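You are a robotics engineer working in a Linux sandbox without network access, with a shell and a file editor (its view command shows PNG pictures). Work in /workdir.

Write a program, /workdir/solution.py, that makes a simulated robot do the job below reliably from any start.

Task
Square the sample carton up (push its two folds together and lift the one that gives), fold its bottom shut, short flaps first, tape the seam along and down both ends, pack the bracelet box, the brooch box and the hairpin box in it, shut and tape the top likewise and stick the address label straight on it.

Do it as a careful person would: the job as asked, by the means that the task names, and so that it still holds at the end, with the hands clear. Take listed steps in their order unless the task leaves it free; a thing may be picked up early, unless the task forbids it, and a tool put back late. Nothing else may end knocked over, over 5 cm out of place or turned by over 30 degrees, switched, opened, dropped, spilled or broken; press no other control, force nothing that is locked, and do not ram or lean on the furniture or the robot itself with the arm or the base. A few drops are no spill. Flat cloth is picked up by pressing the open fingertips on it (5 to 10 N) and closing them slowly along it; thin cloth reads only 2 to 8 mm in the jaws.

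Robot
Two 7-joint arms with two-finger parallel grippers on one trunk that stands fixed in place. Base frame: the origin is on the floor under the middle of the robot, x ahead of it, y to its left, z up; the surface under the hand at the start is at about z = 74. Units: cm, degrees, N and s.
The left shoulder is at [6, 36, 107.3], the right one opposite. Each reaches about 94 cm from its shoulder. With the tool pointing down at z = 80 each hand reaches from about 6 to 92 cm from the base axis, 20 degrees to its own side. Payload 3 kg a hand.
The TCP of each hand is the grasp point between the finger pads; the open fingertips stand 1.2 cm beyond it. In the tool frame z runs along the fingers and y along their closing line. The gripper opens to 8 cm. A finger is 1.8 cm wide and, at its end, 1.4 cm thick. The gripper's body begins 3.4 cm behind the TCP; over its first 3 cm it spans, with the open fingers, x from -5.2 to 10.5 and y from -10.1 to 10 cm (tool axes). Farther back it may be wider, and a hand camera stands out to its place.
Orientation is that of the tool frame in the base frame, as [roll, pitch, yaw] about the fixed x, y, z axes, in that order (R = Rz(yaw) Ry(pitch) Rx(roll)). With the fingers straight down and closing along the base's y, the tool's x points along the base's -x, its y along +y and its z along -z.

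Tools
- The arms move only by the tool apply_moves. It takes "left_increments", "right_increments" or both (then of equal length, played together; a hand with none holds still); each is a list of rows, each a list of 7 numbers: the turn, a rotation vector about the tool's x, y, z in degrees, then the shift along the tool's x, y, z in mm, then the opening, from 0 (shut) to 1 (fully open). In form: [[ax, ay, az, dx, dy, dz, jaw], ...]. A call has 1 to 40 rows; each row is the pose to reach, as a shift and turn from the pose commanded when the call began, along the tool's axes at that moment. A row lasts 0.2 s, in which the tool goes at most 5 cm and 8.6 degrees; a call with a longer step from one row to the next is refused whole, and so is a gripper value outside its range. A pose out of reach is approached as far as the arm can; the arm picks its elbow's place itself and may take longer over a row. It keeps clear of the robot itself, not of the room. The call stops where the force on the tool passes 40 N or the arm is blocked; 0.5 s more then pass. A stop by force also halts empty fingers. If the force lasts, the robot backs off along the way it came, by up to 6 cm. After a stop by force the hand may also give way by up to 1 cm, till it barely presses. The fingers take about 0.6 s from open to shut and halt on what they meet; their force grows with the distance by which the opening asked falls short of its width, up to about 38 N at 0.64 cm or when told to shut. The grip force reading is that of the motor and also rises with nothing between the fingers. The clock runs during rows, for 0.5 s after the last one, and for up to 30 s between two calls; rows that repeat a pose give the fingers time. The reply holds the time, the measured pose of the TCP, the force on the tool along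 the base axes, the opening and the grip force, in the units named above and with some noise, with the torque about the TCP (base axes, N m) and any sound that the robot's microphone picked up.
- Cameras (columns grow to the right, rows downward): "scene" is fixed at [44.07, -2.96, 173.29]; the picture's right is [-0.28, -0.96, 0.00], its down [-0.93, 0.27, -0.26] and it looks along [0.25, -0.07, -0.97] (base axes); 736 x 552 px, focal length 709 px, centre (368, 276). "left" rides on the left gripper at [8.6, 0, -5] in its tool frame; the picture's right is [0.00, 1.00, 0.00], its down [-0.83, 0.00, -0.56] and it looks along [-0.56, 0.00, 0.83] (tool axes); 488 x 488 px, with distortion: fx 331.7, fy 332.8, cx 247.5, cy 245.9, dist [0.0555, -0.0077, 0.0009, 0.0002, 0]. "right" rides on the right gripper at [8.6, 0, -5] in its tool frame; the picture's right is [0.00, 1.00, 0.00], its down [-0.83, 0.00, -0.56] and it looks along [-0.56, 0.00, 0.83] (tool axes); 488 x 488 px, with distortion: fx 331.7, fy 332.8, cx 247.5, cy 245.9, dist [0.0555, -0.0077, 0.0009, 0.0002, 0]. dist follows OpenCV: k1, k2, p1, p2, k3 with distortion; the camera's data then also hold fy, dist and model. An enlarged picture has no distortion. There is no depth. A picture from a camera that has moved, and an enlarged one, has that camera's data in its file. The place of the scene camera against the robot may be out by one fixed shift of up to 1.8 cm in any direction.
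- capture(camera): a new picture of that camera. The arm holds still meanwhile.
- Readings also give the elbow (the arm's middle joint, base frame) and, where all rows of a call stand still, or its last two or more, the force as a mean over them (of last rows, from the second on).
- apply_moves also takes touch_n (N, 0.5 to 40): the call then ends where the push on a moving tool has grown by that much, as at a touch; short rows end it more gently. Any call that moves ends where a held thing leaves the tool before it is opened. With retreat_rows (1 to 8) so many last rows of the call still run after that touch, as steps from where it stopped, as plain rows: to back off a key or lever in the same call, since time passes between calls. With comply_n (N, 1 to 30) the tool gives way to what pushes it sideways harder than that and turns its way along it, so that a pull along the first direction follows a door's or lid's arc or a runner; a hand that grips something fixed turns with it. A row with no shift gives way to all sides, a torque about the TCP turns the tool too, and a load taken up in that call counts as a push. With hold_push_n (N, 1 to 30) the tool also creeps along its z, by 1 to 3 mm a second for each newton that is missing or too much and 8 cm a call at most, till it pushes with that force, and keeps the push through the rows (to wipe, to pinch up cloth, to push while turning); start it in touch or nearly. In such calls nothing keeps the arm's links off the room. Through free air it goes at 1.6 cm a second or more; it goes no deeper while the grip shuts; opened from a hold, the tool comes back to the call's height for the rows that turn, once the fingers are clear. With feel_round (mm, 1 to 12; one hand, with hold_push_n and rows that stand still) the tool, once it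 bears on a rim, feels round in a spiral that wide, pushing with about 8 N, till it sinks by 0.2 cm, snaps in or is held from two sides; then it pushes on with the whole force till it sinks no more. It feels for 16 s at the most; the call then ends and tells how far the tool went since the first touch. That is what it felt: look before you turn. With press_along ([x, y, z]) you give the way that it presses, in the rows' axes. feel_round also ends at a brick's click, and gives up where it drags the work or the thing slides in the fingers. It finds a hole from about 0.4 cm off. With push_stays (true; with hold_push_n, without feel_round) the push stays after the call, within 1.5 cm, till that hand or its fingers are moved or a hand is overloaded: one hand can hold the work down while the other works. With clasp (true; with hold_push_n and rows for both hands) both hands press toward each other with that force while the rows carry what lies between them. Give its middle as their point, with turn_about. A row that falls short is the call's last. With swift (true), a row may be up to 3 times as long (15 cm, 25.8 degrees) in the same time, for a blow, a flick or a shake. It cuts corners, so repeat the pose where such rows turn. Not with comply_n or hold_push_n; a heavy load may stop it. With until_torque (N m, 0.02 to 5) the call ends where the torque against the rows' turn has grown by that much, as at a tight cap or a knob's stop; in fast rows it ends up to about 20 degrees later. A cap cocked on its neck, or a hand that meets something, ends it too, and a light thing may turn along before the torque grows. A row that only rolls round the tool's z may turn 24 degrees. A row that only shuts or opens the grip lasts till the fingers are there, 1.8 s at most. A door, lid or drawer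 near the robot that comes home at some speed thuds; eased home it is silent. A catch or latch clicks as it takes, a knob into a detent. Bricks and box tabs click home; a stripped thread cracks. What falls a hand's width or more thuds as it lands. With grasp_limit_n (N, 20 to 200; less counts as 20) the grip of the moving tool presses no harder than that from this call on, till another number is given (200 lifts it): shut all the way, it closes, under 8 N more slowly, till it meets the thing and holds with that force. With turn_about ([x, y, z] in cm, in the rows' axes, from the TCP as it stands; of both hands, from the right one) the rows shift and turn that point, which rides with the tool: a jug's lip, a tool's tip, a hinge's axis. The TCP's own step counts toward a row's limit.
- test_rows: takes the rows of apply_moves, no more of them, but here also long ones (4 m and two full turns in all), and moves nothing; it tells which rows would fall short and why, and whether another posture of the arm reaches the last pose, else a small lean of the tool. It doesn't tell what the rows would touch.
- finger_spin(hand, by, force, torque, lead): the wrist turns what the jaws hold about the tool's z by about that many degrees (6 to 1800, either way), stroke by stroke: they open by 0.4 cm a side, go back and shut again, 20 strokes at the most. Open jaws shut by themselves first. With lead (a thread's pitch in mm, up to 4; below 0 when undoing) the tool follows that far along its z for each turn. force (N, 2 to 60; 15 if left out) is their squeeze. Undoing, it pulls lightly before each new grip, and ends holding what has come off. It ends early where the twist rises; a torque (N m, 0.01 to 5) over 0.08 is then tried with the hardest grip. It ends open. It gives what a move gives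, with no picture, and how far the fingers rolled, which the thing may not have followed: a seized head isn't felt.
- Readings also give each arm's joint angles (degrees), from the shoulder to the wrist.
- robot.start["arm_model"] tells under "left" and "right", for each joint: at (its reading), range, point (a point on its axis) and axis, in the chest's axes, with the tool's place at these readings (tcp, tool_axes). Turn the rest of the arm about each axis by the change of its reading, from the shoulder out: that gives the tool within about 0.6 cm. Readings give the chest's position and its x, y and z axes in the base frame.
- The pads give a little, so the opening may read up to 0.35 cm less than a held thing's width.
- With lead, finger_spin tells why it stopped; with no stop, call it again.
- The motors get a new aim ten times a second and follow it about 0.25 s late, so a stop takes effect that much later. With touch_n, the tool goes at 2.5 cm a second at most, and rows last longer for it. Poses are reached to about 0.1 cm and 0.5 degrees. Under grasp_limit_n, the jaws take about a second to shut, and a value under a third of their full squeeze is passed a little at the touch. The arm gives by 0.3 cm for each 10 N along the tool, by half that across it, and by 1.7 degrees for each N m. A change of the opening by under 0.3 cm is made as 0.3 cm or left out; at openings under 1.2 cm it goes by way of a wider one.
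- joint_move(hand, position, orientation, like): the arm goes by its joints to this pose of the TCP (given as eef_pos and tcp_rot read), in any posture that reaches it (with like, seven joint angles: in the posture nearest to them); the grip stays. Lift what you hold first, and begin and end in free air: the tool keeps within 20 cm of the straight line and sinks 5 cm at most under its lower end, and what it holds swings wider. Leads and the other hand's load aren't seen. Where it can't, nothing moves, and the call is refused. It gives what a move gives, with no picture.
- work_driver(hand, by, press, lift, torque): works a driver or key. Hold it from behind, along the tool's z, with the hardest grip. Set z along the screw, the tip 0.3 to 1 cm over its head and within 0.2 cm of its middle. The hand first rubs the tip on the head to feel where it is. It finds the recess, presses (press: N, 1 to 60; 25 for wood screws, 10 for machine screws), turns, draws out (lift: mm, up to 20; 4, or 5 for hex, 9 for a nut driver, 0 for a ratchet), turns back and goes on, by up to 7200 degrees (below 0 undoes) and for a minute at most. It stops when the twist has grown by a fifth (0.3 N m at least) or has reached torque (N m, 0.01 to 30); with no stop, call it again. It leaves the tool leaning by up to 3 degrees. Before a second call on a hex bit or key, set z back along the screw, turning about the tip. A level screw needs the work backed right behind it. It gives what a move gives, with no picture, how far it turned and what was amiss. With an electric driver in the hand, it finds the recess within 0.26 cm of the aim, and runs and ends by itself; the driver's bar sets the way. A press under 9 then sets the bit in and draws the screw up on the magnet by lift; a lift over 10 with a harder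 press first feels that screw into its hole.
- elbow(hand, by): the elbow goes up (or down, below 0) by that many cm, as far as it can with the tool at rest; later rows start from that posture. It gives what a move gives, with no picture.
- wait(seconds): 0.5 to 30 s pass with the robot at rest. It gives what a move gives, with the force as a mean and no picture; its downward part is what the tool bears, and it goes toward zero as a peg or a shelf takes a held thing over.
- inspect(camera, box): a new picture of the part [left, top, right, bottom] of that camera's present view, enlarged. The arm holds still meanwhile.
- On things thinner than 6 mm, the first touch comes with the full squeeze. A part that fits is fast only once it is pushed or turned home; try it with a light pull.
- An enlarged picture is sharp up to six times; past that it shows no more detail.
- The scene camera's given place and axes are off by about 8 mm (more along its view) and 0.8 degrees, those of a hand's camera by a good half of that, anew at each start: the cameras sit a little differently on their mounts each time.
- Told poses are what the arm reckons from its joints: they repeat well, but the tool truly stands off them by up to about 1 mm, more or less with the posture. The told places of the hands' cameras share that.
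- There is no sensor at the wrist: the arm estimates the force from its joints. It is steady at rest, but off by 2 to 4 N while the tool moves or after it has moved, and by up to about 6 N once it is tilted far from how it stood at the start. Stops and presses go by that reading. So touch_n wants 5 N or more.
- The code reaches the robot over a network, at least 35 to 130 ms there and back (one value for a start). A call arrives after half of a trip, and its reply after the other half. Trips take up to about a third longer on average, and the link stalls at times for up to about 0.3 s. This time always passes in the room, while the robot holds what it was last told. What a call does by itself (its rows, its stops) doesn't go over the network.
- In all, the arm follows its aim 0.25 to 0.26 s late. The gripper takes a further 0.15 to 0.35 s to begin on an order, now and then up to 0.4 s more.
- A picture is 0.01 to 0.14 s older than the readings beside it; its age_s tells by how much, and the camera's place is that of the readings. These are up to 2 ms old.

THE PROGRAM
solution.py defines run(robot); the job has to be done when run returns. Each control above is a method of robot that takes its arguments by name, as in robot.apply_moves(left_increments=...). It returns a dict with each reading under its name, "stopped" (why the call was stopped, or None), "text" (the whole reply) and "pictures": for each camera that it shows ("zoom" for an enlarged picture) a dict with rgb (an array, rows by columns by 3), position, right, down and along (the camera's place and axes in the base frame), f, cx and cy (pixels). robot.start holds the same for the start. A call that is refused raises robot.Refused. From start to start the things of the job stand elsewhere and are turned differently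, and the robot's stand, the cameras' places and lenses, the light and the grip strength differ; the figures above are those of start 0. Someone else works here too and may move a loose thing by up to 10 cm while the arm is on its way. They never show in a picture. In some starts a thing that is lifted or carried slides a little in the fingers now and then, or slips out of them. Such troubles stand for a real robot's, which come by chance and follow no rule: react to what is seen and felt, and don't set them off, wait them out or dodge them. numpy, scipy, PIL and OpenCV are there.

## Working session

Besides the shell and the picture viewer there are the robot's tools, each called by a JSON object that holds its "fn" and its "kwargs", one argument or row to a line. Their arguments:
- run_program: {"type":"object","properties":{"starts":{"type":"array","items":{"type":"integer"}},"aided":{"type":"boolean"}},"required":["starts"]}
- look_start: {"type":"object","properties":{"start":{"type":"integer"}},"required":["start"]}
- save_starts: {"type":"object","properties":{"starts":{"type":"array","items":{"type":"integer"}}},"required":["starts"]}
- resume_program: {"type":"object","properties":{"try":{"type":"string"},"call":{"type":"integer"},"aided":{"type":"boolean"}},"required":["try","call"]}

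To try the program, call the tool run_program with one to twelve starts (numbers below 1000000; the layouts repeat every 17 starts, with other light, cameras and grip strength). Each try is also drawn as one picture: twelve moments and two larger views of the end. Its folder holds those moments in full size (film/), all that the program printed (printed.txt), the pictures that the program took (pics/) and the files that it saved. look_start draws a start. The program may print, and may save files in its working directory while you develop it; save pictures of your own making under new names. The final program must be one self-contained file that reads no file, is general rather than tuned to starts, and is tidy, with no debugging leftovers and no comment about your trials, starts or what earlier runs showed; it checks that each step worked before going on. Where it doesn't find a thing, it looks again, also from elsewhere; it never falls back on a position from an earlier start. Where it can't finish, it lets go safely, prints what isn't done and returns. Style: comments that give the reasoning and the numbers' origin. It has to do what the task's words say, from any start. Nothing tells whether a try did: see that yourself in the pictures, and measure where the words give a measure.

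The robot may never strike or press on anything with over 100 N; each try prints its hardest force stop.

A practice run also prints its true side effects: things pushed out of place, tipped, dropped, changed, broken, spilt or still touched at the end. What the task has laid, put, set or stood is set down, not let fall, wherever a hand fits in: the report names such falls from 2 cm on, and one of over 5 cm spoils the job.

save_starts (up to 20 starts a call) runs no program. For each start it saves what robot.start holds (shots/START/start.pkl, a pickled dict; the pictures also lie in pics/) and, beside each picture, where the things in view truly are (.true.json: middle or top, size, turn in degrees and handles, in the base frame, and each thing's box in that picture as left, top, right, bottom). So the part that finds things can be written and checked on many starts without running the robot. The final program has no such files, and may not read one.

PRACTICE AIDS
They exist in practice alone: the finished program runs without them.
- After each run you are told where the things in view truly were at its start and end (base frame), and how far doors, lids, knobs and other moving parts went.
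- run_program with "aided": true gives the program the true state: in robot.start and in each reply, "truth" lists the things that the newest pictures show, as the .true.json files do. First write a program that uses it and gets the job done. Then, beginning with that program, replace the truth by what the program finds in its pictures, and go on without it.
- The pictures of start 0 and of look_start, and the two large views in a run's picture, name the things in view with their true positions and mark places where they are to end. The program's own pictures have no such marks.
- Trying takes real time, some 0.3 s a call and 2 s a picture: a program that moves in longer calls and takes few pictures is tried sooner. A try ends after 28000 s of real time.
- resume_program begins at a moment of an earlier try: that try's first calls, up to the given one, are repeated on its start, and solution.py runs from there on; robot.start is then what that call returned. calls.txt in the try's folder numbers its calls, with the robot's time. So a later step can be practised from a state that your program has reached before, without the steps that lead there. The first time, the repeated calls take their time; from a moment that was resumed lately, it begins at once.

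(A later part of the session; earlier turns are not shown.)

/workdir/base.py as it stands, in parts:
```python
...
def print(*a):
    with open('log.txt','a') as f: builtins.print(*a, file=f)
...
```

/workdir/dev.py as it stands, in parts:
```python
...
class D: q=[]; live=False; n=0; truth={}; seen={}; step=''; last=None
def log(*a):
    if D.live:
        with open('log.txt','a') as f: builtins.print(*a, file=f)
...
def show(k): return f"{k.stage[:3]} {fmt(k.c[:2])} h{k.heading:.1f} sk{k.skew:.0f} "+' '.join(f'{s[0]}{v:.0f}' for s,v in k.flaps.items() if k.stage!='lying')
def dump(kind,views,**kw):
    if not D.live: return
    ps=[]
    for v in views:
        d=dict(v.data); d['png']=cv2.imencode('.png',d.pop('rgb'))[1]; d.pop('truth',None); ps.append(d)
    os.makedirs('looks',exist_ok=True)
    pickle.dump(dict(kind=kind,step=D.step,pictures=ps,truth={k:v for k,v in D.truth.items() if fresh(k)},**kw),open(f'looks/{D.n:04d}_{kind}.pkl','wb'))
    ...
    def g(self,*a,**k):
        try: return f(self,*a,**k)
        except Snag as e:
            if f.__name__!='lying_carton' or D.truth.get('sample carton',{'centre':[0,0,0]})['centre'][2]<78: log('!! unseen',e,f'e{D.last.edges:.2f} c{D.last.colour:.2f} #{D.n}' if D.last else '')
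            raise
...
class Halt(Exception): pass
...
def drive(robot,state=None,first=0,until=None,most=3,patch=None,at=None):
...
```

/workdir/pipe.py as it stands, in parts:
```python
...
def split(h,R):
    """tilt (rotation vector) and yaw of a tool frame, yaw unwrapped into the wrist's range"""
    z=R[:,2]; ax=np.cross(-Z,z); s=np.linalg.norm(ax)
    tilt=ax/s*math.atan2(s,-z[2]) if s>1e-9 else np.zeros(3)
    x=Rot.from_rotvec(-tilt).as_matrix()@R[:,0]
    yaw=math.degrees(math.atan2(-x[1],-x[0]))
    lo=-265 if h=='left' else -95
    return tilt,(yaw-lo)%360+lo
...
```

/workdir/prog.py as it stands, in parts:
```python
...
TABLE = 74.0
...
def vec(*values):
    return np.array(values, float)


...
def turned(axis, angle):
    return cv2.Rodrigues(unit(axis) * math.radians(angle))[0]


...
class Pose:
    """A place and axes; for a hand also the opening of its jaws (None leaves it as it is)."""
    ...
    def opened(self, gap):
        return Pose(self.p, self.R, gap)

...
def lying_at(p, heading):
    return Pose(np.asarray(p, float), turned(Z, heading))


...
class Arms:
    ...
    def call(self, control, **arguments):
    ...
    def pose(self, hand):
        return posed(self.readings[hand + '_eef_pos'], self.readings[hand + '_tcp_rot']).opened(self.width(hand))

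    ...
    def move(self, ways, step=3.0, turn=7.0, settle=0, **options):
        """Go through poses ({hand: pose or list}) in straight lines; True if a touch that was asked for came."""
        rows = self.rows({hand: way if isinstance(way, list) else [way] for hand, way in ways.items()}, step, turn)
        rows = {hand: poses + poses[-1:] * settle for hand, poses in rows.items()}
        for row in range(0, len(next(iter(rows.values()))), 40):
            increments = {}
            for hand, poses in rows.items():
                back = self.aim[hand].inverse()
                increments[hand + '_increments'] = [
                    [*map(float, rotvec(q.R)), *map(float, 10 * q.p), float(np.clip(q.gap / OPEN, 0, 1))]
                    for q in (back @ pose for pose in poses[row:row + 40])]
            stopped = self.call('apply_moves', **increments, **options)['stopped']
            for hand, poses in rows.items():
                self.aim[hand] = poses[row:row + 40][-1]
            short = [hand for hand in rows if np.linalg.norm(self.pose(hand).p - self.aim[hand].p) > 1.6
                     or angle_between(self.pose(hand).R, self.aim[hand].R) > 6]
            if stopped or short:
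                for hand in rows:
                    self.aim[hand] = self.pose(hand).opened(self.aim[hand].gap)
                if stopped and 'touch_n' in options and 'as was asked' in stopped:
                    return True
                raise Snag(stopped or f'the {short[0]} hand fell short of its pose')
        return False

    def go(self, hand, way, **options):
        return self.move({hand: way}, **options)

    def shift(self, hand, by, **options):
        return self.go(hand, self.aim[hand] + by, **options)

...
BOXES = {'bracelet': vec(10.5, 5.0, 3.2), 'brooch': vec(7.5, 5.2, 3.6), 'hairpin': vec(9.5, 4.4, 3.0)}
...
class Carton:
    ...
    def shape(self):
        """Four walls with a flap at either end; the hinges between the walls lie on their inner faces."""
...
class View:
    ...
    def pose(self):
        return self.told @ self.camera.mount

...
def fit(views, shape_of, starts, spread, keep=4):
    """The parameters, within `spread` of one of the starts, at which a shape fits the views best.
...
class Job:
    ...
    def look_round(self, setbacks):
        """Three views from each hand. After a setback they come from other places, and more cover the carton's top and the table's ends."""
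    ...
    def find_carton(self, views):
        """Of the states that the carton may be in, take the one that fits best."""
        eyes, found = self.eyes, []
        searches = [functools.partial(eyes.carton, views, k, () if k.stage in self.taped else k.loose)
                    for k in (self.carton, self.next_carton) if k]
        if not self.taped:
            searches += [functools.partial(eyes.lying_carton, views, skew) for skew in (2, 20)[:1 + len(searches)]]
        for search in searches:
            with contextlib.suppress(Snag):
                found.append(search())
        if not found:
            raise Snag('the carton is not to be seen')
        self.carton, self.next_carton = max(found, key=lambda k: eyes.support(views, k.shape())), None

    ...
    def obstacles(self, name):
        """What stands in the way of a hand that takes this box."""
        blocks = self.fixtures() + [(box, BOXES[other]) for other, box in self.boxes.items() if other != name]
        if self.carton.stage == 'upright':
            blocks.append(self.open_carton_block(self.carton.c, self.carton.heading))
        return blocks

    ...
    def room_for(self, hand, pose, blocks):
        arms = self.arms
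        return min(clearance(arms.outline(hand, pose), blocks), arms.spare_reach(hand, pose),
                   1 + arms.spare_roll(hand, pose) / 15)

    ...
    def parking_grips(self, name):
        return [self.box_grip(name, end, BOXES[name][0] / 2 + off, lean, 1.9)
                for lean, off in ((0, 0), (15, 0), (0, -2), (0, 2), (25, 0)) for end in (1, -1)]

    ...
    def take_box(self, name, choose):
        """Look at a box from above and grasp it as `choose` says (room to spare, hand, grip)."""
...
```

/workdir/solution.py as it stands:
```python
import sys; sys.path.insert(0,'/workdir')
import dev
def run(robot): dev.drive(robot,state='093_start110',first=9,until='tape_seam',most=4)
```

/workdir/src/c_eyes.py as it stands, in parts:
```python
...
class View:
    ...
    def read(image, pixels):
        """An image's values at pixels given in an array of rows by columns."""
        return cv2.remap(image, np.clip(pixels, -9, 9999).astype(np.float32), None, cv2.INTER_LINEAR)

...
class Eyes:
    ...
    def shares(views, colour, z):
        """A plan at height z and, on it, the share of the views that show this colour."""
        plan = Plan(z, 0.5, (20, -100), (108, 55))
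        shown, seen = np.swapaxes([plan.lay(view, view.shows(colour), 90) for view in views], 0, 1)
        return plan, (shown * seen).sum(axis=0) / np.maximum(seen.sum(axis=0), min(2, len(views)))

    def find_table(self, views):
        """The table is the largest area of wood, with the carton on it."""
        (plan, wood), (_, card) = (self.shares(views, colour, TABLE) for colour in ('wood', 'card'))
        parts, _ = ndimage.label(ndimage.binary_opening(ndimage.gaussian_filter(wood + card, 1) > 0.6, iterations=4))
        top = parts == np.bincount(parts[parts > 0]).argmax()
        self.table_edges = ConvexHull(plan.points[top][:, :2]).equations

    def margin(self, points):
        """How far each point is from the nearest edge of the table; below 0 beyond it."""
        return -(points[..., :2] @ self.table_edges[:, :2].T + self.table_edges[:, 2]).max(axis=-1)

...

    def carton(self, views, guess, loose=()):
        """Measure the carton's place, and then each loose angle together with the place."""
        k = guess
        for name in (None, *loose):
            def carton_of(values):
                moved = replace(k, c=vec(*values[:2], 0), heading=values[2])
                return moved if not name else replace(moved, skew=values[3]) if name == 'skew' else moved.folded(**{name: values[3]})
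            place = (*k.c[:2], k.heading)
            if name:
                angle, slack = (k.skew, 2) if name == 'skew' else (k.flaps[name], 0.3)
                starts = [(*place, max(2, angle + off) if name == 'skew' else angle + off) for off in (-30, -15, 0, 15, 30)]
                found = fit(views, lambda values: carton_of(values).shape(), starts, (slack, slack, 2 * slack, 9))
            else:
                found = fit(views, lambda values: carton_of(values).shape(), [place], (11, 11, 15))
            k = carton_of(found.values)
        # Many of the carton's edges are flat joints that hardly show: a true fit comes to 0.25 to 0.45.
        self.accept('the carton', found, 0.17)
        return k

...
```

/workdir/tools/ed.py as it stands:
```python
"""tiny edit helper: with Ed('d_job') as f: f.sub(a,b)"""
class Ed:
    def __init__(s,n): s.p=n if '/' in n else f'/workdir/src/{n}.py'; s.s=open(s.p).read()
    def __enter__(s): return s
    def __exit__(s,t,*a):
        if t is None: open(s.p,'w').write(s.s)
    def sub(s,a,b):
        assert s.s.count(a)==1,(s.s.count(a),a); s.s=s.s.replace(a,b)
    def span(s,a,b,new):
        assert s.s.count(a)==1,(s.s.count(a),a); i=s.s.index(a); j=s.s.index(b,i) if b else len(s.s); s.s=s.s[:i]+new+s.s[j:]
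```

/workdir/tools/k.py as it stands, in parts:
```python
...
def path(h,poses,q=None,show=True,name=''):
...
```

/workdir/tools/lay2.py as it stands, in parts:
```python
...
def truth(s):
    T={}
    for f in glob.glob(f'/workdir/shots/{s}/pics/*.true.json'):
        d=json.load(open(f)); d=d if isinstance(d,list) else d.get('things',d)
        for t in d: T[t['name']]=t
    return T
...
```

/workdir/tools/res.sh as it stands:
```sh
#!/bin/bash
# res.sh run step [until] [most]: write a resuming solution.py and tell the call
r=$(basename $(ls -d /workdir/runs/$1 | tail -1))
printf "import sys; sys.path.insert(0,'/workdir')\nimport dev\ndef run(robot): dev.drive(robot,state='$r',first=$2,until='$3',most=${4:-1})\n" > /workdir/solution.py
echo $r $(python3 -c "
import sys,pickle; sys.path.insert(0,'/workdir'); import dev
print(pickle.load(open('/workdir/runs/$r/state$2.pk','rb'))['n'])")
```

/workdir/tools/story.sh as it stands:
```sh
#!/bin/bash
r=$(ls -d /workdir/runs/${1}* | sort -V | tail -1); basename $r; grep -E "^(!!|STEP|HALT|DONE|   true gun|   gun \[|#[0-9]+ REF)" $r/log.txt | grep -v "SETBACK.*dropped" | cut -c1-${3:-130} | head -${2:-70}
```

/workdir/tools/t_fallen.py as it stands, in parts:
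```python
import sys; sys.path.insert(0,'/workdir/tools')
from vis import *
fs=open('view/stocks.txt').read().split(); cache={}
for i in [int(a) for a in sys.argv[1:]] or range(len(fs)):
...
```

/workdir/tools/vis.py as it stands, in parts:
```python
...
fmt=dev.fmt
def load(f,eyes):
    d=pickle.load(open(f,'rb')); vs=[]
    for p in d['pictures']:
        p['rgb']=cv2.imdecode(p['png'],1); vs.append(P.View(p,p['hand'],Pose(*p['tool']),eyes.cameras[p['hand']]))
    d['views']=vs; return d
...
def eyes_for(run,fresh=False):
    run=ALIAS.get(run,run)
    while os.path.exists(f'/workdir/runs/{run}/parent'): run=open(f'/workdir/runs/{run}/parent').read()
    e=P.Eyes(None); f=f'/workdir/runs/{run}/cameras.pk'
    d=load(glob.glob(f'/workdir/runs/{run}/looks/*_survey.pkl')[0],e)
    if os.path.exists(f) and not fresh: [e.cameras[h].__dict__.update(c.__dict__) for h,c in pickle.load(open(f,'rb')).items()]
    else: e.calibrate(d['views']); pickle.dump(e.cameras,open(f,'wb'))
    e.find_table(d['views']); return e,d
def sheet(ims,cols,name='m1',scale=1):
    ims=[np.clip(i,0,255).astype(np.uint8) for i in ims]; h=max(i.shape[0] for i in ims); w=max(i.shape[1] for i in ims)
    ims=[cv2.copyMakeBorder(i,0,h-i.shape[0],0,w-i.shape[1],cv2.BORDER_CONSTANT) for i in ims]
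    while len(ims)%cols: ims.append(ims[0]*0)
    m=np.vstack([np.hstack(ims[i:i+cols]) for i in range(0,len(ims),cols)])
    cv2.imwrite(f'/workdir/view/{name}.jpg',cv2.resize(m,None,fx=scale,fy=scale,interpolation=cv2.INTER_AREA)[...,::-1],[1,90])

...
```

{"fn": "resume_program", "kwargs": {
  "try": "093_start110",
  "call": 234,
  "aided": true
}}

```text
start 110: the program ran to its end; ended at 840 s after 127 calls; force stops 0; side effects: none; picture: runs/096_start110/film.png
truly, at the start (base frame, cm): sample carton middle [57.3, -29.7, 74.2], turned -55.0 degrees; bracelet box middle [47.2, -10.7, 75.6], turned 102.0 degrees; sample carton inside top [53.8, -32.1, 81.8], turned -55.0 degrees; brooch box middle [65.1, 2.0, 75.8], turned 123.0 degrees; hairpin box middle [50.5, -0.1, 75.5], turned 126.0 degrees; address label middle [77.3, 0.7, 81.5], turned -115.0 degrees; sample carton back bottom flap middle [58.7, -47.0, 75.1], turned to 0.0 degrees (shut 90.0, open 0.0); label feeder middle [79.7, -0.4, 77.7], turned -115.0 degrees; sample carton front bottom flap middle [50.2, -34.7, 74.2], turned to 0.0 degrees (shut 90.0, open 0.0); sample carton back wall middle [65.8, -42.0, 75.1], turned to 178.0 degrees (shut 90.0, open 0.0); sample carton left bottom flap middle [48.5, -31.6, 74.8], turned to 0.0 degrees (shut 90.0, open 0.0); blue tape gun middle [57.6, -73.8, 76.9], turned 6.0 degrees; sample carton left wall middle [55.3, -26.9, 74.8], turned to 2.0 degrees (shut 90.0, open 0.0); sample carton left top flap middle [62.0, -22.1, 74.8], turned to 0.0 degrees (shut 90.0, open 0.0); sample carton back top flap middle [72.9, -37.1, 75.1], turned to 0.0 degrees (shut 90.0, open 0.0); sample carton front top flap middle [64.4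, -24.8, 74.2], turned to 0.0 degrees (shut 90.0, open 0.0)
truly, at the end (base frame, cm): sample carton middle [48.7, -18.6, 86.4], turned -57.0 degrees; bracelet box middle [80.1, 16.1, 75.6], turned 135.0 degrees; sample carton inside top [55.1, -14.4, 90.6], turned -57.0 degrees; brooch box middle [44.1, 18.1, 75.8], turned 90.0 degrees; hairpin box middle [58.0, 18.1, 75.5], turned 90.0 degrees; address label middle [77.3, 0.7, 81.5], turned -115.0 degrees; blue tape gun middle [62.8, -51.4, 76.9], turned -20.0 degrees; sample carton right wall middle [61.4, -24.1, 86.4], turned to 87.4 degrees (shut 90.0, open 0.0); sample carton right bottom flap middle [59.5, -20.9, 90.1], turned to 100.3 degrees (shut 90.0, open 0.0); sample carton right top flap middle [61.4, -24.1, 78.2], turned to 0.4 degrees (shut 90.0, open 0.0); sample carton front bottom flap middle [51.9, -16.5, 91.2], turned to 90.5 degrees (shut 90.0, open 0.0); sample carton front top flap middle [48.7, -18.6, 77.8], turned to -0.4 degrees (shut 90.0, open 0.0); sample carton back bottom flap middle [58.7, -12.9, 91.2], turned to 90.6 degrees (shut 90.0, open 0.0); leaflet middle [94.3, -40.5, 87.3], turned -90.0 degrees; sample carton back wall middle [61.9, -10.8, 86.4], turned to 92.6 degrees (shut 90.0, open 0.0); sample carton left bottom flap middle [51.2, -8.6, 90.3], turned to 97.3 degrees (shut 90.0, open 0.0)
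truly, parts that move: sample carton back bottom flap turns from 90 (shut) to 0 (open) degrees: 0 at the start, -7 to 90.7 on the way, 90.6 at the end; sample carton front bottom flap turns from 90 (shut) to 0 (open) degrees: 0 at the start, -0.4 to 90.6 on the way, 90.5 at the end; sample carton back wall turns from 90 (shut) to 0 (open) degrees: 178 at the start, 72.9 to 178 on the way, 92.6 at the end; sample carton left bottom flap turns from 90 (shut) to 0 (open) degrees: 0 at the start, 0 to 149.5 on the way, 97.3 at the end; sample carton left wall turns from 90 (shut) to 0 (open) degrees: 2 at the start, 2 to 107.1 on the way, 87.4 at the end; sample carton left top flap turns from 90 (shut) to 0 (open) degrees: 0 at the start, -1.1 to 0 on the way, -1 at the end; sample carton back top flap turns from 90 (shut) to 0 (open) degrees: 0 at the start, 0 to 4.5 on the way, 1.3 at the end; sample carton front top flap turns from 90 (shut) to 0 (open) degrees: 0 at the start, -2.7 to 2 on the way, -0.4 at the end
```

```bash
cd /workdir; tools/story.sh 096; grep -n "^STEP" runs/093_start108/log.txt | tail -8;  tools/res.sh 093_start108 22 tape_seam 4
```

```text
096_start110
STEP 9 free_gun call 234
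   true gun [67.0 -25.1 76.9] [0 0 -118] 
   gun [66.9 -25.1 76.9] [0 0 -118] err[0.0 -0.1] 0.3 e0.49 c0.39 s2793
STEP 10 free_gun call 271
   true gun [64.6 -38.8 76.9] [0 0 -118] 
   gun [64.5 -38.9 76.9] [0 0 -117] err[0.1 -0.1] 0.7 e0.58 c0.41 s3510
STEP 11 free_gun call 308
   true gun [62.1 -52.5 76.9] [0 0 -117] 
   gun [62.1 -52.5 76.9] [0 0 -117] err[-0.0 -0.0] -0.0 e0.61 c0.38 s3472
STEP 12 right_gun call 345
   gun [62.1 -52.4] [0 0 -117] err[-0.1 -0.0] -0.1 e0.76 c0.24 
   gun [53.4 -49.8] [0 0 -20] err[-0.1 0.0] 0.2 e0.66 c0.49 
HALT 361
531:STEP 17 tape_seam call 454
627:STEP 18 free_gun call 536
655:STEP 19 free_gun call 568
683:STEP 20 right_gun call 600
704:STEP 21 tape_seam call 616
765:STEP 22 free_gun call 676
793:STEP 23 free_gun call 708
821:STEP 24 right_gun call 740
093_start108 676
```

{"fn": "resume_program", "kwargs": {
  "try": "093_start108",
  "call": 676,
  "aided": true
}}

```text
start 108: the program ran to its end; ended at 1821 s after 125 calls; force stops 2, the hardest at 45 N; side effects: none; picture: runs/097_start108/film.png
truly, at the start (base frame, cm): sample carton middle [71.0, -31.8, 74.2], turned -112.0 degrees; bracelet box middle [60.3, -10.1, 75.6], turned -139.0 degrees; sample carton inside top [67.1, -30.3, 81.8], turned -112.0 degrees; brooch box middle [48.7, -9.7, 75.8], turned -76.0 degrees; hairpin box middle [56.6, 13.1, 75.5], turned -44.0 degrees; address label middle [85.1, -3.0, 81.5], turned -95.0 degrees; sample carton back bottom flap middle [57.5, -42.6, 75.1], turned to 0.0 degrees (shut 90.0, open 0.0); sample carton back wall middle [65.5, -45.8, 75.1], turned to 178.0 degrees (shut 90.0, open 0.0); sample carton front bottom flap middle [63.0, -28.7, 74.2], turned to 0.0 degrees (shut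 90.0, open 0.0); sample carton left bottom flap middle [64.6, -25.5, 74.8], turned to 0.0 degrees (shut 90.0, open 0.0); label feeder middle [87.7, -3.2, 77.7], turned -95.0 degrees; sample carton back top flap middle [73.6, -48.9, 75.1], turned to 0.0 degrees (shut 90.0, open 0.0); sample carton left wall middle [72.3, -28.6, 74.8], turned to 2.0 degrees (shut 90.0, open 0.0); sample carton front top flap middle [79.1, -35.0, 74.2], turned to 0.0 degrees (shut 90.0, open 0.0); sample carton left top flap middle [80.0, -31.6, 74.8], turned to 0.0 degrees (shut 90.0, open 0.0)
truly, at the end (base frame, cm): sample carton middle [44.5, 12.3, 79.0], turned -57.0 degrees; address label middle [85.1, -3.0, 81.5], turned -95.0 degrees; blue tape gun middle [60.4, -68.6, 76.9], turned 108.0 degrees; sample carton front top flap middle [41.3, 10.2, 83.8], turned to 90.4 degrees (shut 90.0, open 0.0); label feeder middle [87.7, -3.2, 77.7], turned -95.0 degrees; sample carton right top flap middle [42.2, 1.6, 83.1], turned to 95.3 degrees (shut 90.0, open 0.0); leaflet middle [97.3, -35.0, 87.3], turned -85.0 degrees; sample carton right wall middle [44.4, -1.5, 79.0], turned to 87.4 degrees (shut 90.0, open 0.0); sample carton back top flap middle [35.2, 5.4, 83.8], turned to 90.4 degrees (shut 90.0, open 0.0); sample carton left top flap middle [34.4, 14.1, 83.2], turned to 93.5 degrees (shut 90.0, open 0.0)
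truly, parts that move: sample carton back bottom flap turns from 90 (shut) to 0 (open) degrees: 0 at the start, -7 to 90.6 on the way, 90 at the end; sample carton back wall turns from 90 (shut) to 0 (open) degrees: 178 at the start, 73.6 to 178 on the way, 92.6 at the end; sample carton front bottom flap turns from 90 (shut) to 0 (open) degrees: 0 at the start, -0.3 to 90.6 on the way, 90 at the end; sample carton left bottom flap turns from 90 (shut) to 0 (open) degrees: 0 at the start, 0 to 143.3 on the way, 89.7 at the end; sample carton back top flap turns from 90 (shut) to 0 (open) degrees: 0 at the start, -145.1 to 90.5 on the way, 90.4 at the end; sample carton left wall turns from 90 (shut) to 0 (open) degrees: 2 at the start, 2 to 106.4 on the way, 87.4 at the end; sample carton front top flap turns from 90 (shut) to 0 (open) degrees: 0 at the start, -142.9 to 90.4 on the way, 90.4 at the end; sample carton left top flap turns from 90 (shut) to 0 (open) degrees: 0 at the start, -1.1 to 154.3 on the way, 93.5 at the end
Setback: there is nothing under the fingertips
Setback: the carton is not to be seen
Setback: the carton is not to be seen
Setback: the carton is not to be seen
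Setback: the carton is not to be seen
```

```bash
cd /workdir; tools/story.sh 097; grep -n -E "SETBACK|^STEP" runs/093_start117/log.txt | tail -5
```

```text
097_start108
STEP 22 free_gun call 676
!! SETBACK #682 there is nothing under the fingertips free_gun:1692 nudge:1206
   true gun [65.0 -76.9 76.9] [0 0 108] 
   gun [64.9 -76.9 76.9] [0 0 108] err[0.0 0.1] 0.3 e0.61 c0.34 s3500
!! unseen the carton is not to be seen e0.11 c0.00 #714
!! SETBACK #714 the carton is not to be seen take_stock:1054 find_carton:1073
   true gun [65.0 -76.9 76.9] [0 0 108] 
   gun [64.9 -76.9 76.9] [0 0 108] err[0.0 0.1] 0.2 e0.58 c0.40 s3882
!! unseen the carton is not to be seen e0.17 c0.00 #743
!! SETBACK #743 the carton is not to be seen take_stock:1054 find_carton:1073
   true gun [65.0 -76.9 76.9] [0 0 108] 
   gun [64.9 -76.9 76.9] [0 0 108] err[0.0 0.1] 0.4 e0.61 c0.38 s4095
!! unseen the carton is not to be seen e0.08 c0.00 #772
!! SETBACK #772 the carton is not to be seen take_stock:1054 find_carton:1073
   true gun [65.0 -76.9 76.9] [0 0 108] 
   gun [64.9 -76.9 76.9] [0 0 108] err[-0.0 0.1] 0.4 e0.61 c0.34 s3458
!! unseen the carton is not to be seen e0.11 c0.00 #801
!! SETBACK #801 the carton is not to be seen take_stock:1054 find_carton:1073
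HALT 801
281:!! SETBACK #261 the tape gun is not to be seen take_stock:1006 gun:884
299:!! SETBACK #286 the tape gun is not to be seen take_stock:1006 gun:884
317:!! SETBACK #311 the tape gun is not to be seen take_stock:1006 gun:884
335:!! SETBACK #336 the tape gun is not to be seen take_stock:1006 gun:884
353:!! SETBACK #361 the tape gun is not to be seen take_stock:1006 gun:884
```

View /workdir/runs/097_start108/film.png

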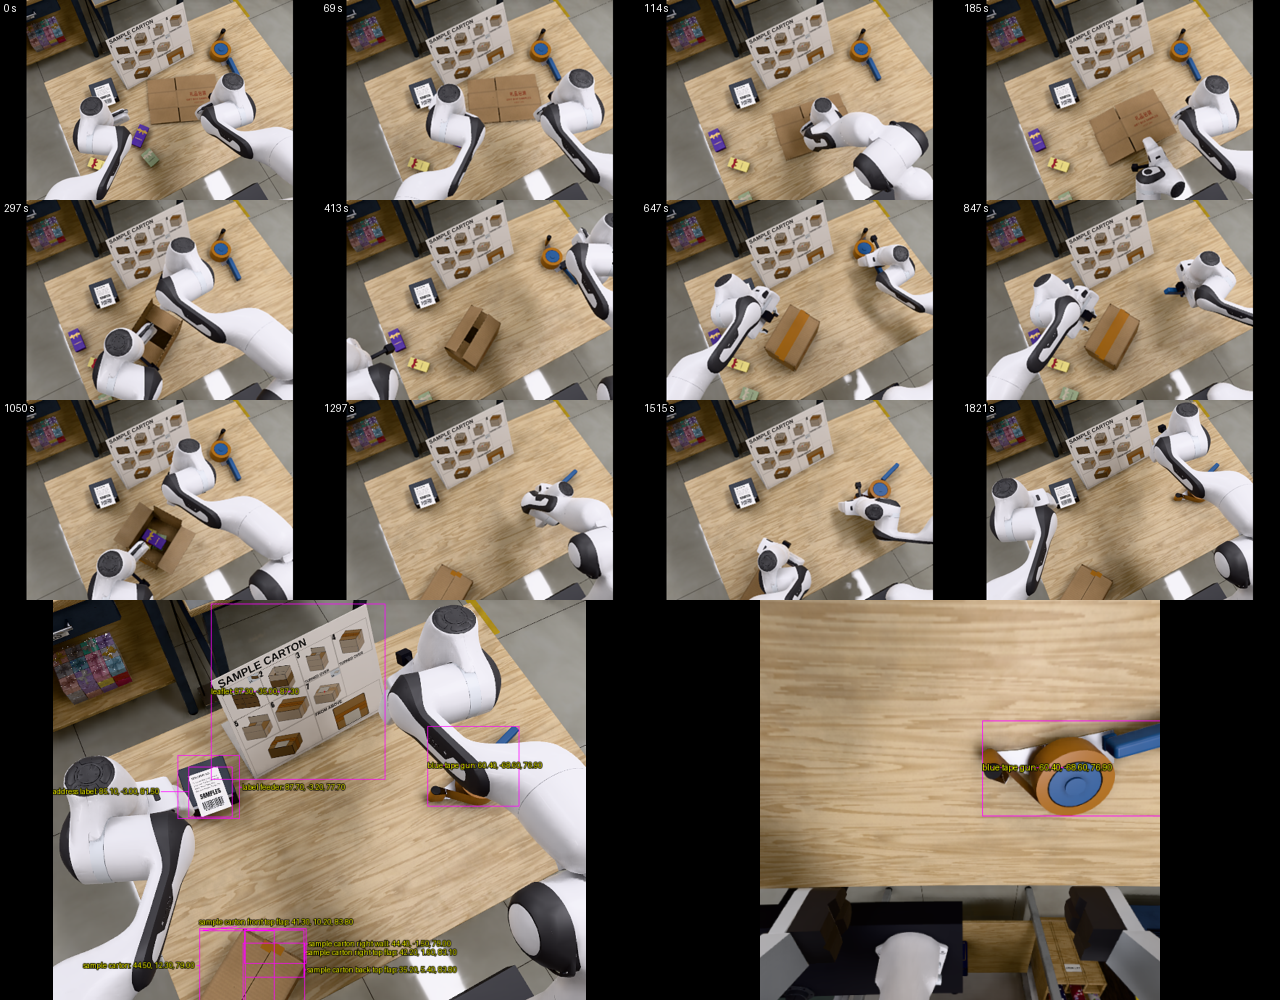

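```bash
cd /workdir; head -30 runs/097_start108/log.txt | cut -c1-170; ls runs/097_start108/looks; sed -n 1,400p runs/093_start108/log.txt | grep -E "^(STEP|!!)" | cut -c1-150
```

```text
#  moved sample carton [61.7 -10.3 79.0] y-58 (#676) -> [44.5 12.3 79.0] y-57 t90
#  moved bracelet box [55.4 -14.6 79.7] y-57 (#676) -> [34.5 15.0 76.3] y-49 t0
#  moved brooch box [53.8 -16.4 76.4] y48 (#676) -> [38.2 3.8 76.5] y47 t5
#  moved hairpin box [57.6 -12.6 76.2] y42 (#676) -> [42.1 7.7 76.1] y45 t3
#  moved blue tape gun [73.1 -32.5 79.3] y-170 (#676) -> [60.4 -68.6 76.9] y108 t0
STEP 22 free_gun call 676
#677 j L[45.0 42.0 108.0] F[1 -3 -1] w8.0 q[-9 -28 0 145 0 62 -9] el139 
#678 j R[69.3 -33.3 102.0] F[-0 -1 2] w8.0 q[8 17 -7 103 2 59 61] el135 
#679 a R[69.4 -33.2 93.9] F[-1 -1 2] w0.5 
#680 a R[69.4 -33.2 90.0] F[-1 -2 2] w0.5 
#681 a R[69.4 -33.3 86.7] F[-1 -1 2] w0.5 
#682 a R[69.4 -33.2 85.1] F[-1 -1 2] w0.5 
!! SETBACK #682 there is nothing under the fingertips free_gun:1692 nudge:1206
#683 a L[45.0 42.0 108.0] F[0 -1 -1] w8.0 
#684 a R[69.4 -33.2 85.1] F[-1 -1 2] w2.5 
#685 a R[69.4 -33.3 89.2] F[-1 -1 -0] w2.5 
#686 a R[69.4 -33.3 110.0] F[-0 -1 2] w2.5 
#687 a L[45.0 42.0 110.0] F[0 -2 -1] w8.0 
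#688 a L[45.0 42.0 122.0] F[1 -2 -0] w8.0 R[69.4 -33.3 122.0] F[-1 -1 1] w2.5 
#689 j R[59.0 -41.0 122.0] F[-0 -1 0] w2.5 q[-2 -5 -3 103 0 82 -120] el139 
#690 j L[59.0 3.0 122.0] F[-1 -2 -1] w8.0 q[30 12 2 80 -1 87 -83] el136 
#691 a R[59.0 -41.0 122.0] F[-0 -1 1] w8.0 
#694 j R[54.1 -61.0 114.0] F[-0 -1 0] w8.0 q[-18 -3 -9 112 -1 71 73] el139 
#695 j L[54.1 23.0 114.0] F[0 -2 -0] w8.0 q[-10 -12 23 121 5 70 111] el140 
#698 j R[72.0 -57.0 112.0] F[-2 -2 2] w8.0 q[-19 19 1 88 3 64 26] el134 
#699 j L[72.0 19.0 112.0] F[0 -1 0] w8.0 q[21 17 -7 92 -1 62 60] el135 
#702 a L[72.0 19.0 113.9] F[0 -1 -1] w8.0 R[72.1 -57.0 114.0] F[-2 0 2] w8.0 
#703 j R[54.0 -55.1 114.0] F[-1 -2 1] w8.0 q[-22 -16 -1 130 7 51 -53] el140 
#704 j L[54.0 17.0 114.0] F[2 -1 -1] w8.0 q[25 -16 -1 130 -8 51 2] el140 
#707 j R[64.0 -65.0 110.0] F[-1 -1 0] w8.0 q[-29 17 3 92 -1 72 -141] el135 
0714_carton.pkl
0714_stock.pkl
0743_carton.pkl
0743_stock.pkl
0772_carton.pkl
0772_stock.pkl
0801_carton.pkl
0801_stock.pkl
STEP 0 clear_workplace call 14
STEP 1 clear_workplace call 28
STEP 2 drag_flat call 42
STEP 3 open_tube call 62
STEP 4 stand_tube call 82
STEP 5 square_up call 98
STEP 6 crease_short_flaps call 123
STEP 7 tape_seam call 136
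!! SETBACK #162 stopped in row 6 (right hand): the held thing left the tool; the commanded pose is now the measured one tape_seam:1705 carry_gun:1584
!! unseen the carton is not to be seen e0.17 c0.11 #191
!! unseen the carton is not to be seen e0.07 c0.20 #191
STEP 8 clear_workplace call 191
STEP 9 tape_seam call 206
!! SETBACK #263 stopped in row 11 (right hand): the held thing left the tool; the commanded pose is now the measured one tape_seam:1735 lay_gun:1590
!! unseen the carton is not to be seen e0.17 c0.11 #292
!! unseen the carton is not to be seen e0.06 c0.27 #292
STEP 10 tape_seam call 292
```

```bash
cd /workdir; PYTHONPATH=tools python3 - <<'E'
from ed import Ed
with Ed('c_eyes') as f:
    f.sub('''    def carton(self, views, guess, loose=()):''','''    def stray_carton(self, views, guess, loose):
        """A standing carton that may be anywhere. The search starts where most views show card."""
        plan, share = self.shares(views, 'card', TABLE + 5)
        x, y, _ = plan.points.reshape(-1, 3)[ndimage.gaussian_filter(share * (self.margin(plan.points) > -4), 10).argmax()]

        def carton_of(values):
            return replace(guess, c=vec(*values[:2], 0), heading=values[2])
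        found = fit(views, lambda values: carton_of(values).shape(),
                    [(x, y, guess.heading + off) for off in range(-90, 90, 30)], (6, 6, 15))
        return self.carton(views, carton_of(found.values), loose)

    def carton(self, views, guess, loose=()):''')
with Ed('d_job') as f:
    f.sub('''        searches = [functools.partial(eyes.carton, views, k, () if k.stage in self.taped else k.loose)
                    for k in (self.carton, self.next_carton) if k]
        if not self.taped:
            searches += [functools.partial(eyes.lying_carton, views, skew) for skew in (2, 20)[:1 + len(searches)]]
''','''        searches = [functools.partial(search, views, k, () if k.stage in self.taped else k.loose)
                    for k in (self.carton, self.next_carton) if k for search in (eyes.carton, eyes.stray_carton)]
        if not self.carton or self.carton.stage == 'lying':
            searches += [functools.partial(eyes.lying_carton, views, skew) for skew in (2, 20)[:1 + len(searches)]]
''')
E
cat > /tmp/t.py <<'E'
import sys; sys.path.insert(0,'/workdir/tools')
from vis import *
for f in sorted(glob.glob('runs/097_start108/looks/*_carton.pkl'))+[f.replace('stock','carton') for f in open('view/stocks.txt').read().split()[::3]]:
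    if not os.path.exists(f): continue
    e=eyes_for(f.split('/')[1])[0]; d=load(f,e); t0=time.time(); g=d['guess']
    try: k=e.stray_carton(d['views'],replace(g,c=vec(0,0,0),heading=g.heading+40),d['loose']); print(f[5:],dev.show(k),'|',dev.show(d['true']),f'e{dev.D.last.edges:.2f} {time.time()-t0:.0f}s')
    except Snag: print(f,'unseen',dev.show(g),dev.D.last)
E
python3 /tmp/t.py
```

```text
097_start108/looks/0714_carton.pkl upr [38.2 7.8] h-56.7 sk93 l94 r96 n56 f91 | upr [38.3 7.8] h-57.0 sk93 l94 r95 n90 f90 e0.44 9s
097_start108/looks/0743_carton.pkl upr [38.2 7.9] h-56.8 sk93 l94 r96 n89 f90 | upr [38.3 7.8] h-57.0 sk93 l94 r95 n90 f90 e0.47 8s
097_start108/looks/0772_carton.pkl upr [38.2 7.8] h-56.7 sk93 l94 r96 n53 f91 | upr [38.3 7.8] h-57.0 sk93 l94 r95 n90 f90 e0.43 9s
097_start108/looks/0801_carton.pkl upr [38.2 7.8] h-56.7 sk93 l94 r96 n56 f90 | upr [38.3 7.8] h-57.0 sk93 l94 r95 n90 f90 e0.43 10s
084_start39/looks/0371_carton.pkl bot [51.0 -5.8] h-55.5 sk87 l111 r112 n90 f90 | bot [51.0 -6.0] h-55.0 sk87 l97 r98 n90 f90 e0.35 4s
087_start39/looks/0589_carton.pkl bot [55.8 -12.9] h-57.6 sk87 l111 r112 n90 f90 | bot [55.8 -13.1] h-57.0 sk87 l97 r98 n90 f90 e0.37 4s
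092_start39/looks/0693_carton.pkl bot [53.1 -8.7] h-54.3 sk87 l111 r112 n90 f90 | bot [53.1 -8.8] h-54.0 sk87 l97 r98 n90 f90 e0.37 4s
092_start39/looks/0873_carton.pkl bot [52.5 -6.9] h-57.2 sk87 l111 r112 n90 f90 | bot [52.5 -7.0] h-57.0 sk87 l96 r98 n90 f90 e0.37 4s
093_start108/looks/0191_carton.pkl bot [54.4 -14.4] h-57.4 sk87 l113 r114 n54 f53 | bot [54.4 -14.3] h-57.0 sk87 l100 r101 n53 f53 e0.43 8s
093_start108/looks/0568_carton.pkl upr [55.1 -14.8] h-56.5 sk93 l94 r96 n91 f72 | upr [55.1 -14.8] h-57.0 sk93 l94 r96 n90 f90 e0.43 7s
093_start108/looks/0708_carton.pkl upr [55.3 -14.6] h-57.9 sk93 l94 r96 n91 f72 | upr [55.4 -14.7] h-58.0 sk93 l94 r96 n90 f90 e0.42 7s
runs/093_start110/looks/0234_carton.pkl unseen bot [55.3 -14.8] h-57.7 sk87 l112 r141 n40 f40 Fit(values=array([ 17.27, -10.54, -88.53, 107.64]), score=np.float64(38.40387235908452), edges=np.float64(0.1674624678658112), colour=np.float64(0.0))
runs/093_start110/looks/0812_carton.pkl unseen bot [55.4 -14.7] h-57.0 sk87 l112 r141 n103 f100 Fit(values=array([ 17.31, -10.26, -89.3 , 110.27]), score=np.float64(-4.219338500725996), edges=np.float64(0.1481238874584919), colour=np.float64(0.0))
093_start110/looks/1327_carton.pkl bot [53.1 -11.8] h-49.1 sk87 l112 r141 n101 f182 | bot [53.3 -11.7] h-49.0 sk87 l97 r100 n90 f91 e0.36 9s
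093_start110/looks/1575_carton.pkl upr [55.2 -16.7] h-57.8 sk92 l-16 r-11 n-75 f-73 | upr [55.4 -16.8] h-58.0 sk93 l91 r93 n-76 f-73 e0.36 14s
093_start117/looks/0220_carton.pkl bot [54.6 -11.8] h-58.1 sk87 l107 r108 n54 f52 | bot [54.6 -11.9] h-58.0 sk87 l100 r101 n54 f54 e0.44 9s
```

```bash
cd /workdir; PYTHONPATH=tools python3 - <<'E'
from ed import Ed
with Ed('c_eyes') as f:
    f.sub('''        x, y, _ = plan.points.reshape(-1, 3)[ndimage.gaussian_filter(share * (self.margin(plan.points) > -4), 10).argmax()]
''','''        density = ndimage.gaussian_filter(share * (self.margin(plan.points) > 0), 10, mode='constant')
        x, y, _ = plan.points.reshape(-1, 3)[density.argmax()]
''')
E
cat > /tmp/t.py <<'E'
import sys; sys.path.insert(0,'/workdir/tools')
from vis import *
ims=[]
for f in ['runs/093_start110/looks/0234_carton.pkl','runs/093_start110/looks/0812_carton.pkl']:
    e=eyes_for(f.split('/')[1])[0]; d=load(f,e); t0=time.time(); g=d['guess']; e.find_table(d['views'])
    pl,s=e.shares(d['views'],'card',TABLE+5); ims.append(np.dstack([s*255,(e.margin(pl.points)>0)*80,e.shares(d['views'],'wood',TABLE)[1]*255])[::-1,::-1])
    try: k=e.stray_carton(d['views'],replace(g,c=vec(0,0,0),heading=g.heading+40),d['loose']); print(f[5:],dev.show(k),'|',dev.show(d['true']),f'e{dev.D.last.edges:.2f} {time.time()-t0:.0f}s')
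    except Snag: print(f,'unseen',dev.show(g),dev.D.last)
sheet(ims,2,'m1',2)
E
python3 /tmp/t.py
```

```text
093_start110/looks/0234_carton.pkl bot [55.4 -14.7] h-56.8 sk87 l112 r141 n79 f77 | bot [55.5 -14.7] h-57.0 sk87 l97 r100 n90 f91 e0.36 9s
runs/093_start110/looks/0812_carton.pkl unseen bot [55.4 -14.7] h-57.0 sk87 l112 r141 n103 f100 Fit(values=array([  30.85,  -14.81, -119.6 ,  100.79]), score=np.float64(-58.031606274239266), edges=np.float64(0.1370624445838786), colour=np.float64(0.0))
```

View /workdir/view/m1.jpg

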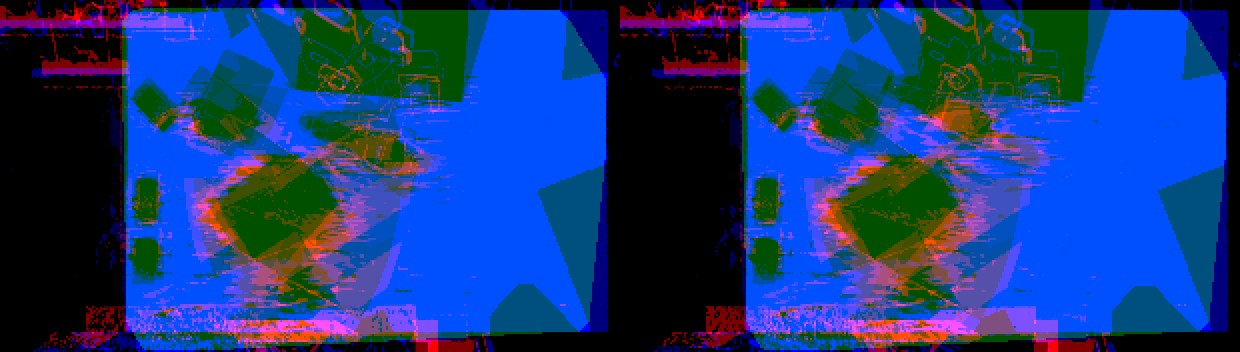

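```bash
cd /workdir; PYTHONPATH=tools python3 - <<'E'
from ed import Ed
with Ed('c_eyes') as f:
    f.sub('''        """A standing carton that may be anywhere. The search starts where most views show card."""
        plan, share = self.shares(views, 'card', TABLE + 5)
        density = ndimage.gaussian_filter(share * (self.margin(plan.points) > 0), 10, mode='constant')
''','''        """A standing carton that may be anywhere. The search starts where most views show its browns."""
        (plan, *_), shares = zip(*(self.shares(views, colour, TABLE + 5) for colour in ('card', 'print', 'tape')))
        density = ndimage.gaussian_filter(sum(shares) * (self.margin(plan.points) > 0), 10, mode='constant')
''')
E
cat > /tmp/t.py <<'E'
import sys; sys.path.insert(0,'/workdir/tools')
from vis import *
for f in sorted(glob.glob('runs/097_start108/looks/*_carton.pkl'))[:1]+[f.replace('stock','carton') for f in open('view/stocks.txt').read().split()]:
    if not os.path.exists(f): continue
    e=eyes_for(f.split('/')[1])[0]; d=load(f,e); t0=time.time(); g=d['guess']; e.find_table(d['views'])
    try: k=e.stray_carton(d['views'],replace(g,c=vec(0,0,0),heading=g.heading+40),()); print(f[5:17],fmt(k.c-d['true'].c),round(k.heading-d['true'].heading),f'e{dev.D.last.edges:.2f}',end=' | ')
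    except Snag: print(f,'unseen',dev.show(g),dev.D.last)
E
python3 /tmp/t.py
```

```text
097_start108 [0.0 -0.1 0.0] 0 e0.40 | 082_start39/ [0.1 -0.1 0.0] -1 e0.36 | 084_start39/ [0.0 0.2 0.0] 0 e0.35 | 086_start39/ [-0.1 0.3 0.0] 0 e0.34 | 087_start39/ [0.0 0.2 0.0] -1 e0.36 | 087_start39/ [-0.0 0.2 0.0] -1 e0.37 | 088_start39/ [-0.0 0.2 0.0] -1 e0.37 | 092_start39/ [-0.0 0.1 0.0] -1 e0.37 | 092_start39/ [0.0 0.1 0.0] 0 e0.37 | 092_start39/ [0.0 0.1 0.0] 0 e0.36 | 092_start39/ [-0.0 0.1 0.0] 0 e0.34 | 092_start39/ [-0.1 0.2 0.0] 0 e0.37 | 092_start39/ [0.1 -0.1 0.0] -1 e0.36 | 092_start39/ [0.1 -0.0 0.0] 0 e0.37 | 093_start108 [-0.0 -0.0 0.0] 0 e0.39 | 093_start108 [-0.1 0.1 0.0] 0 e0.36 | 093_start108 [-0.0 0.1 0.0] 0 e0.27 | 093_start108 [0.1 -0.0 0.0] 0 e0.41 | 093_start108 [0.1 0.0 0.0] 0 e0.42 | 093_start108 [-0.0 0.1 0.0] 0 e0.29 | 093_start108 [-0.0 0.1 0.0] 0 e0.41 | 093_start108 [-0.0 0.1 0.0] 0 e0.43 | 093_start110 [-0.1 -0.1 0.0] 0 e0.33 | 093_start110 [-0.1 -0.0 0.0] 0 e0.36 | 093_start110 [-0.1 -0.1 0.0] 0 e0.36 | 093_start110 [-0.1 -0.0 0.0] 0 e0.37 | 093_start110 [-0.1 -0.0 0.0] 0 e0.34 | 093_start110 [-0.2 -0.0 0.0] 0 e0.34 | 093_start110 [-0.2 -0.0 0.0] 0 e0.35 | 093_start110 [-0.2 -0.0 0.0] 0 e0.36 | 093_start110 [-0.2 -0.0 0.0] 0 e0.36 | 093_start110 [-0.1 0.0 0.0] 0 e0.35 | 093_start113 [-0.1 -0.0 0.0] 1 e0.40 | 093_start117 [0.1 0.1 0.0] 0 e0.39 | 093_start117 [0.1 0.1 0.0] 0 e0.44 | 
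```

```bash
cd /workdir; PYTHONPATH=tools python3 - <<'E'
from ed import Ed
with Ed('d_job') as f:
    f.sub("if not self.carton or self.carton.stage == 'lying':","if not self.taped:")
E
cat > solution.py <<'E'
import sys; sys.path.insert(0,'/workdir')
import dev
from prog import *
from dev import log,D,fmt,Halt
def patch(job):
    def test():
        arms=job.arms
        for name,(x,y,roll,up) in zip(sorted(BOXES,key=lambda n:-job.boxes[n].p[1]),((48,18,60,8),(62,-4,-60,14),(46,-8,50,20))):
            blocks=job.obstacles(name)
            def choose(box): return max(((min(job.room_for('left', box @ g, blocks), 1.5), 'left', g) for g in job.parking_grips(name)), key=first)
            hand,grip=job.take_box(name,choose)
            arms.shift('left',up*Z)
            spot=lying_at((x,y,74+up),job.boxes[name].heading); arms.go('left',spot@grip.opened(None))
            spot=spot@Pose(0*X,turned(X,roll)); arms.go('left',spot@grip.opened(None),settle=2)
            arms.call('apply_moves',left_increments=[[0,0,0,0,0,0,1]]*6); arms.aim['left']=arms.pose('left').opened(8)
            arms.shift('left',8*Z); job.boxes[name]=lying_at((x,y,76),0)
        views=job.look_round(1); dev.dump('tumbled',views)
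        for n in BOXES: log(n,D.truth[n+' box'])
        raise Halt()
    job.next_step=lambda: test
def run(robot): dev.drive(robot,most=0,patch=patch)
E
python3 -c "import dev"
```

```text
(no output)
```

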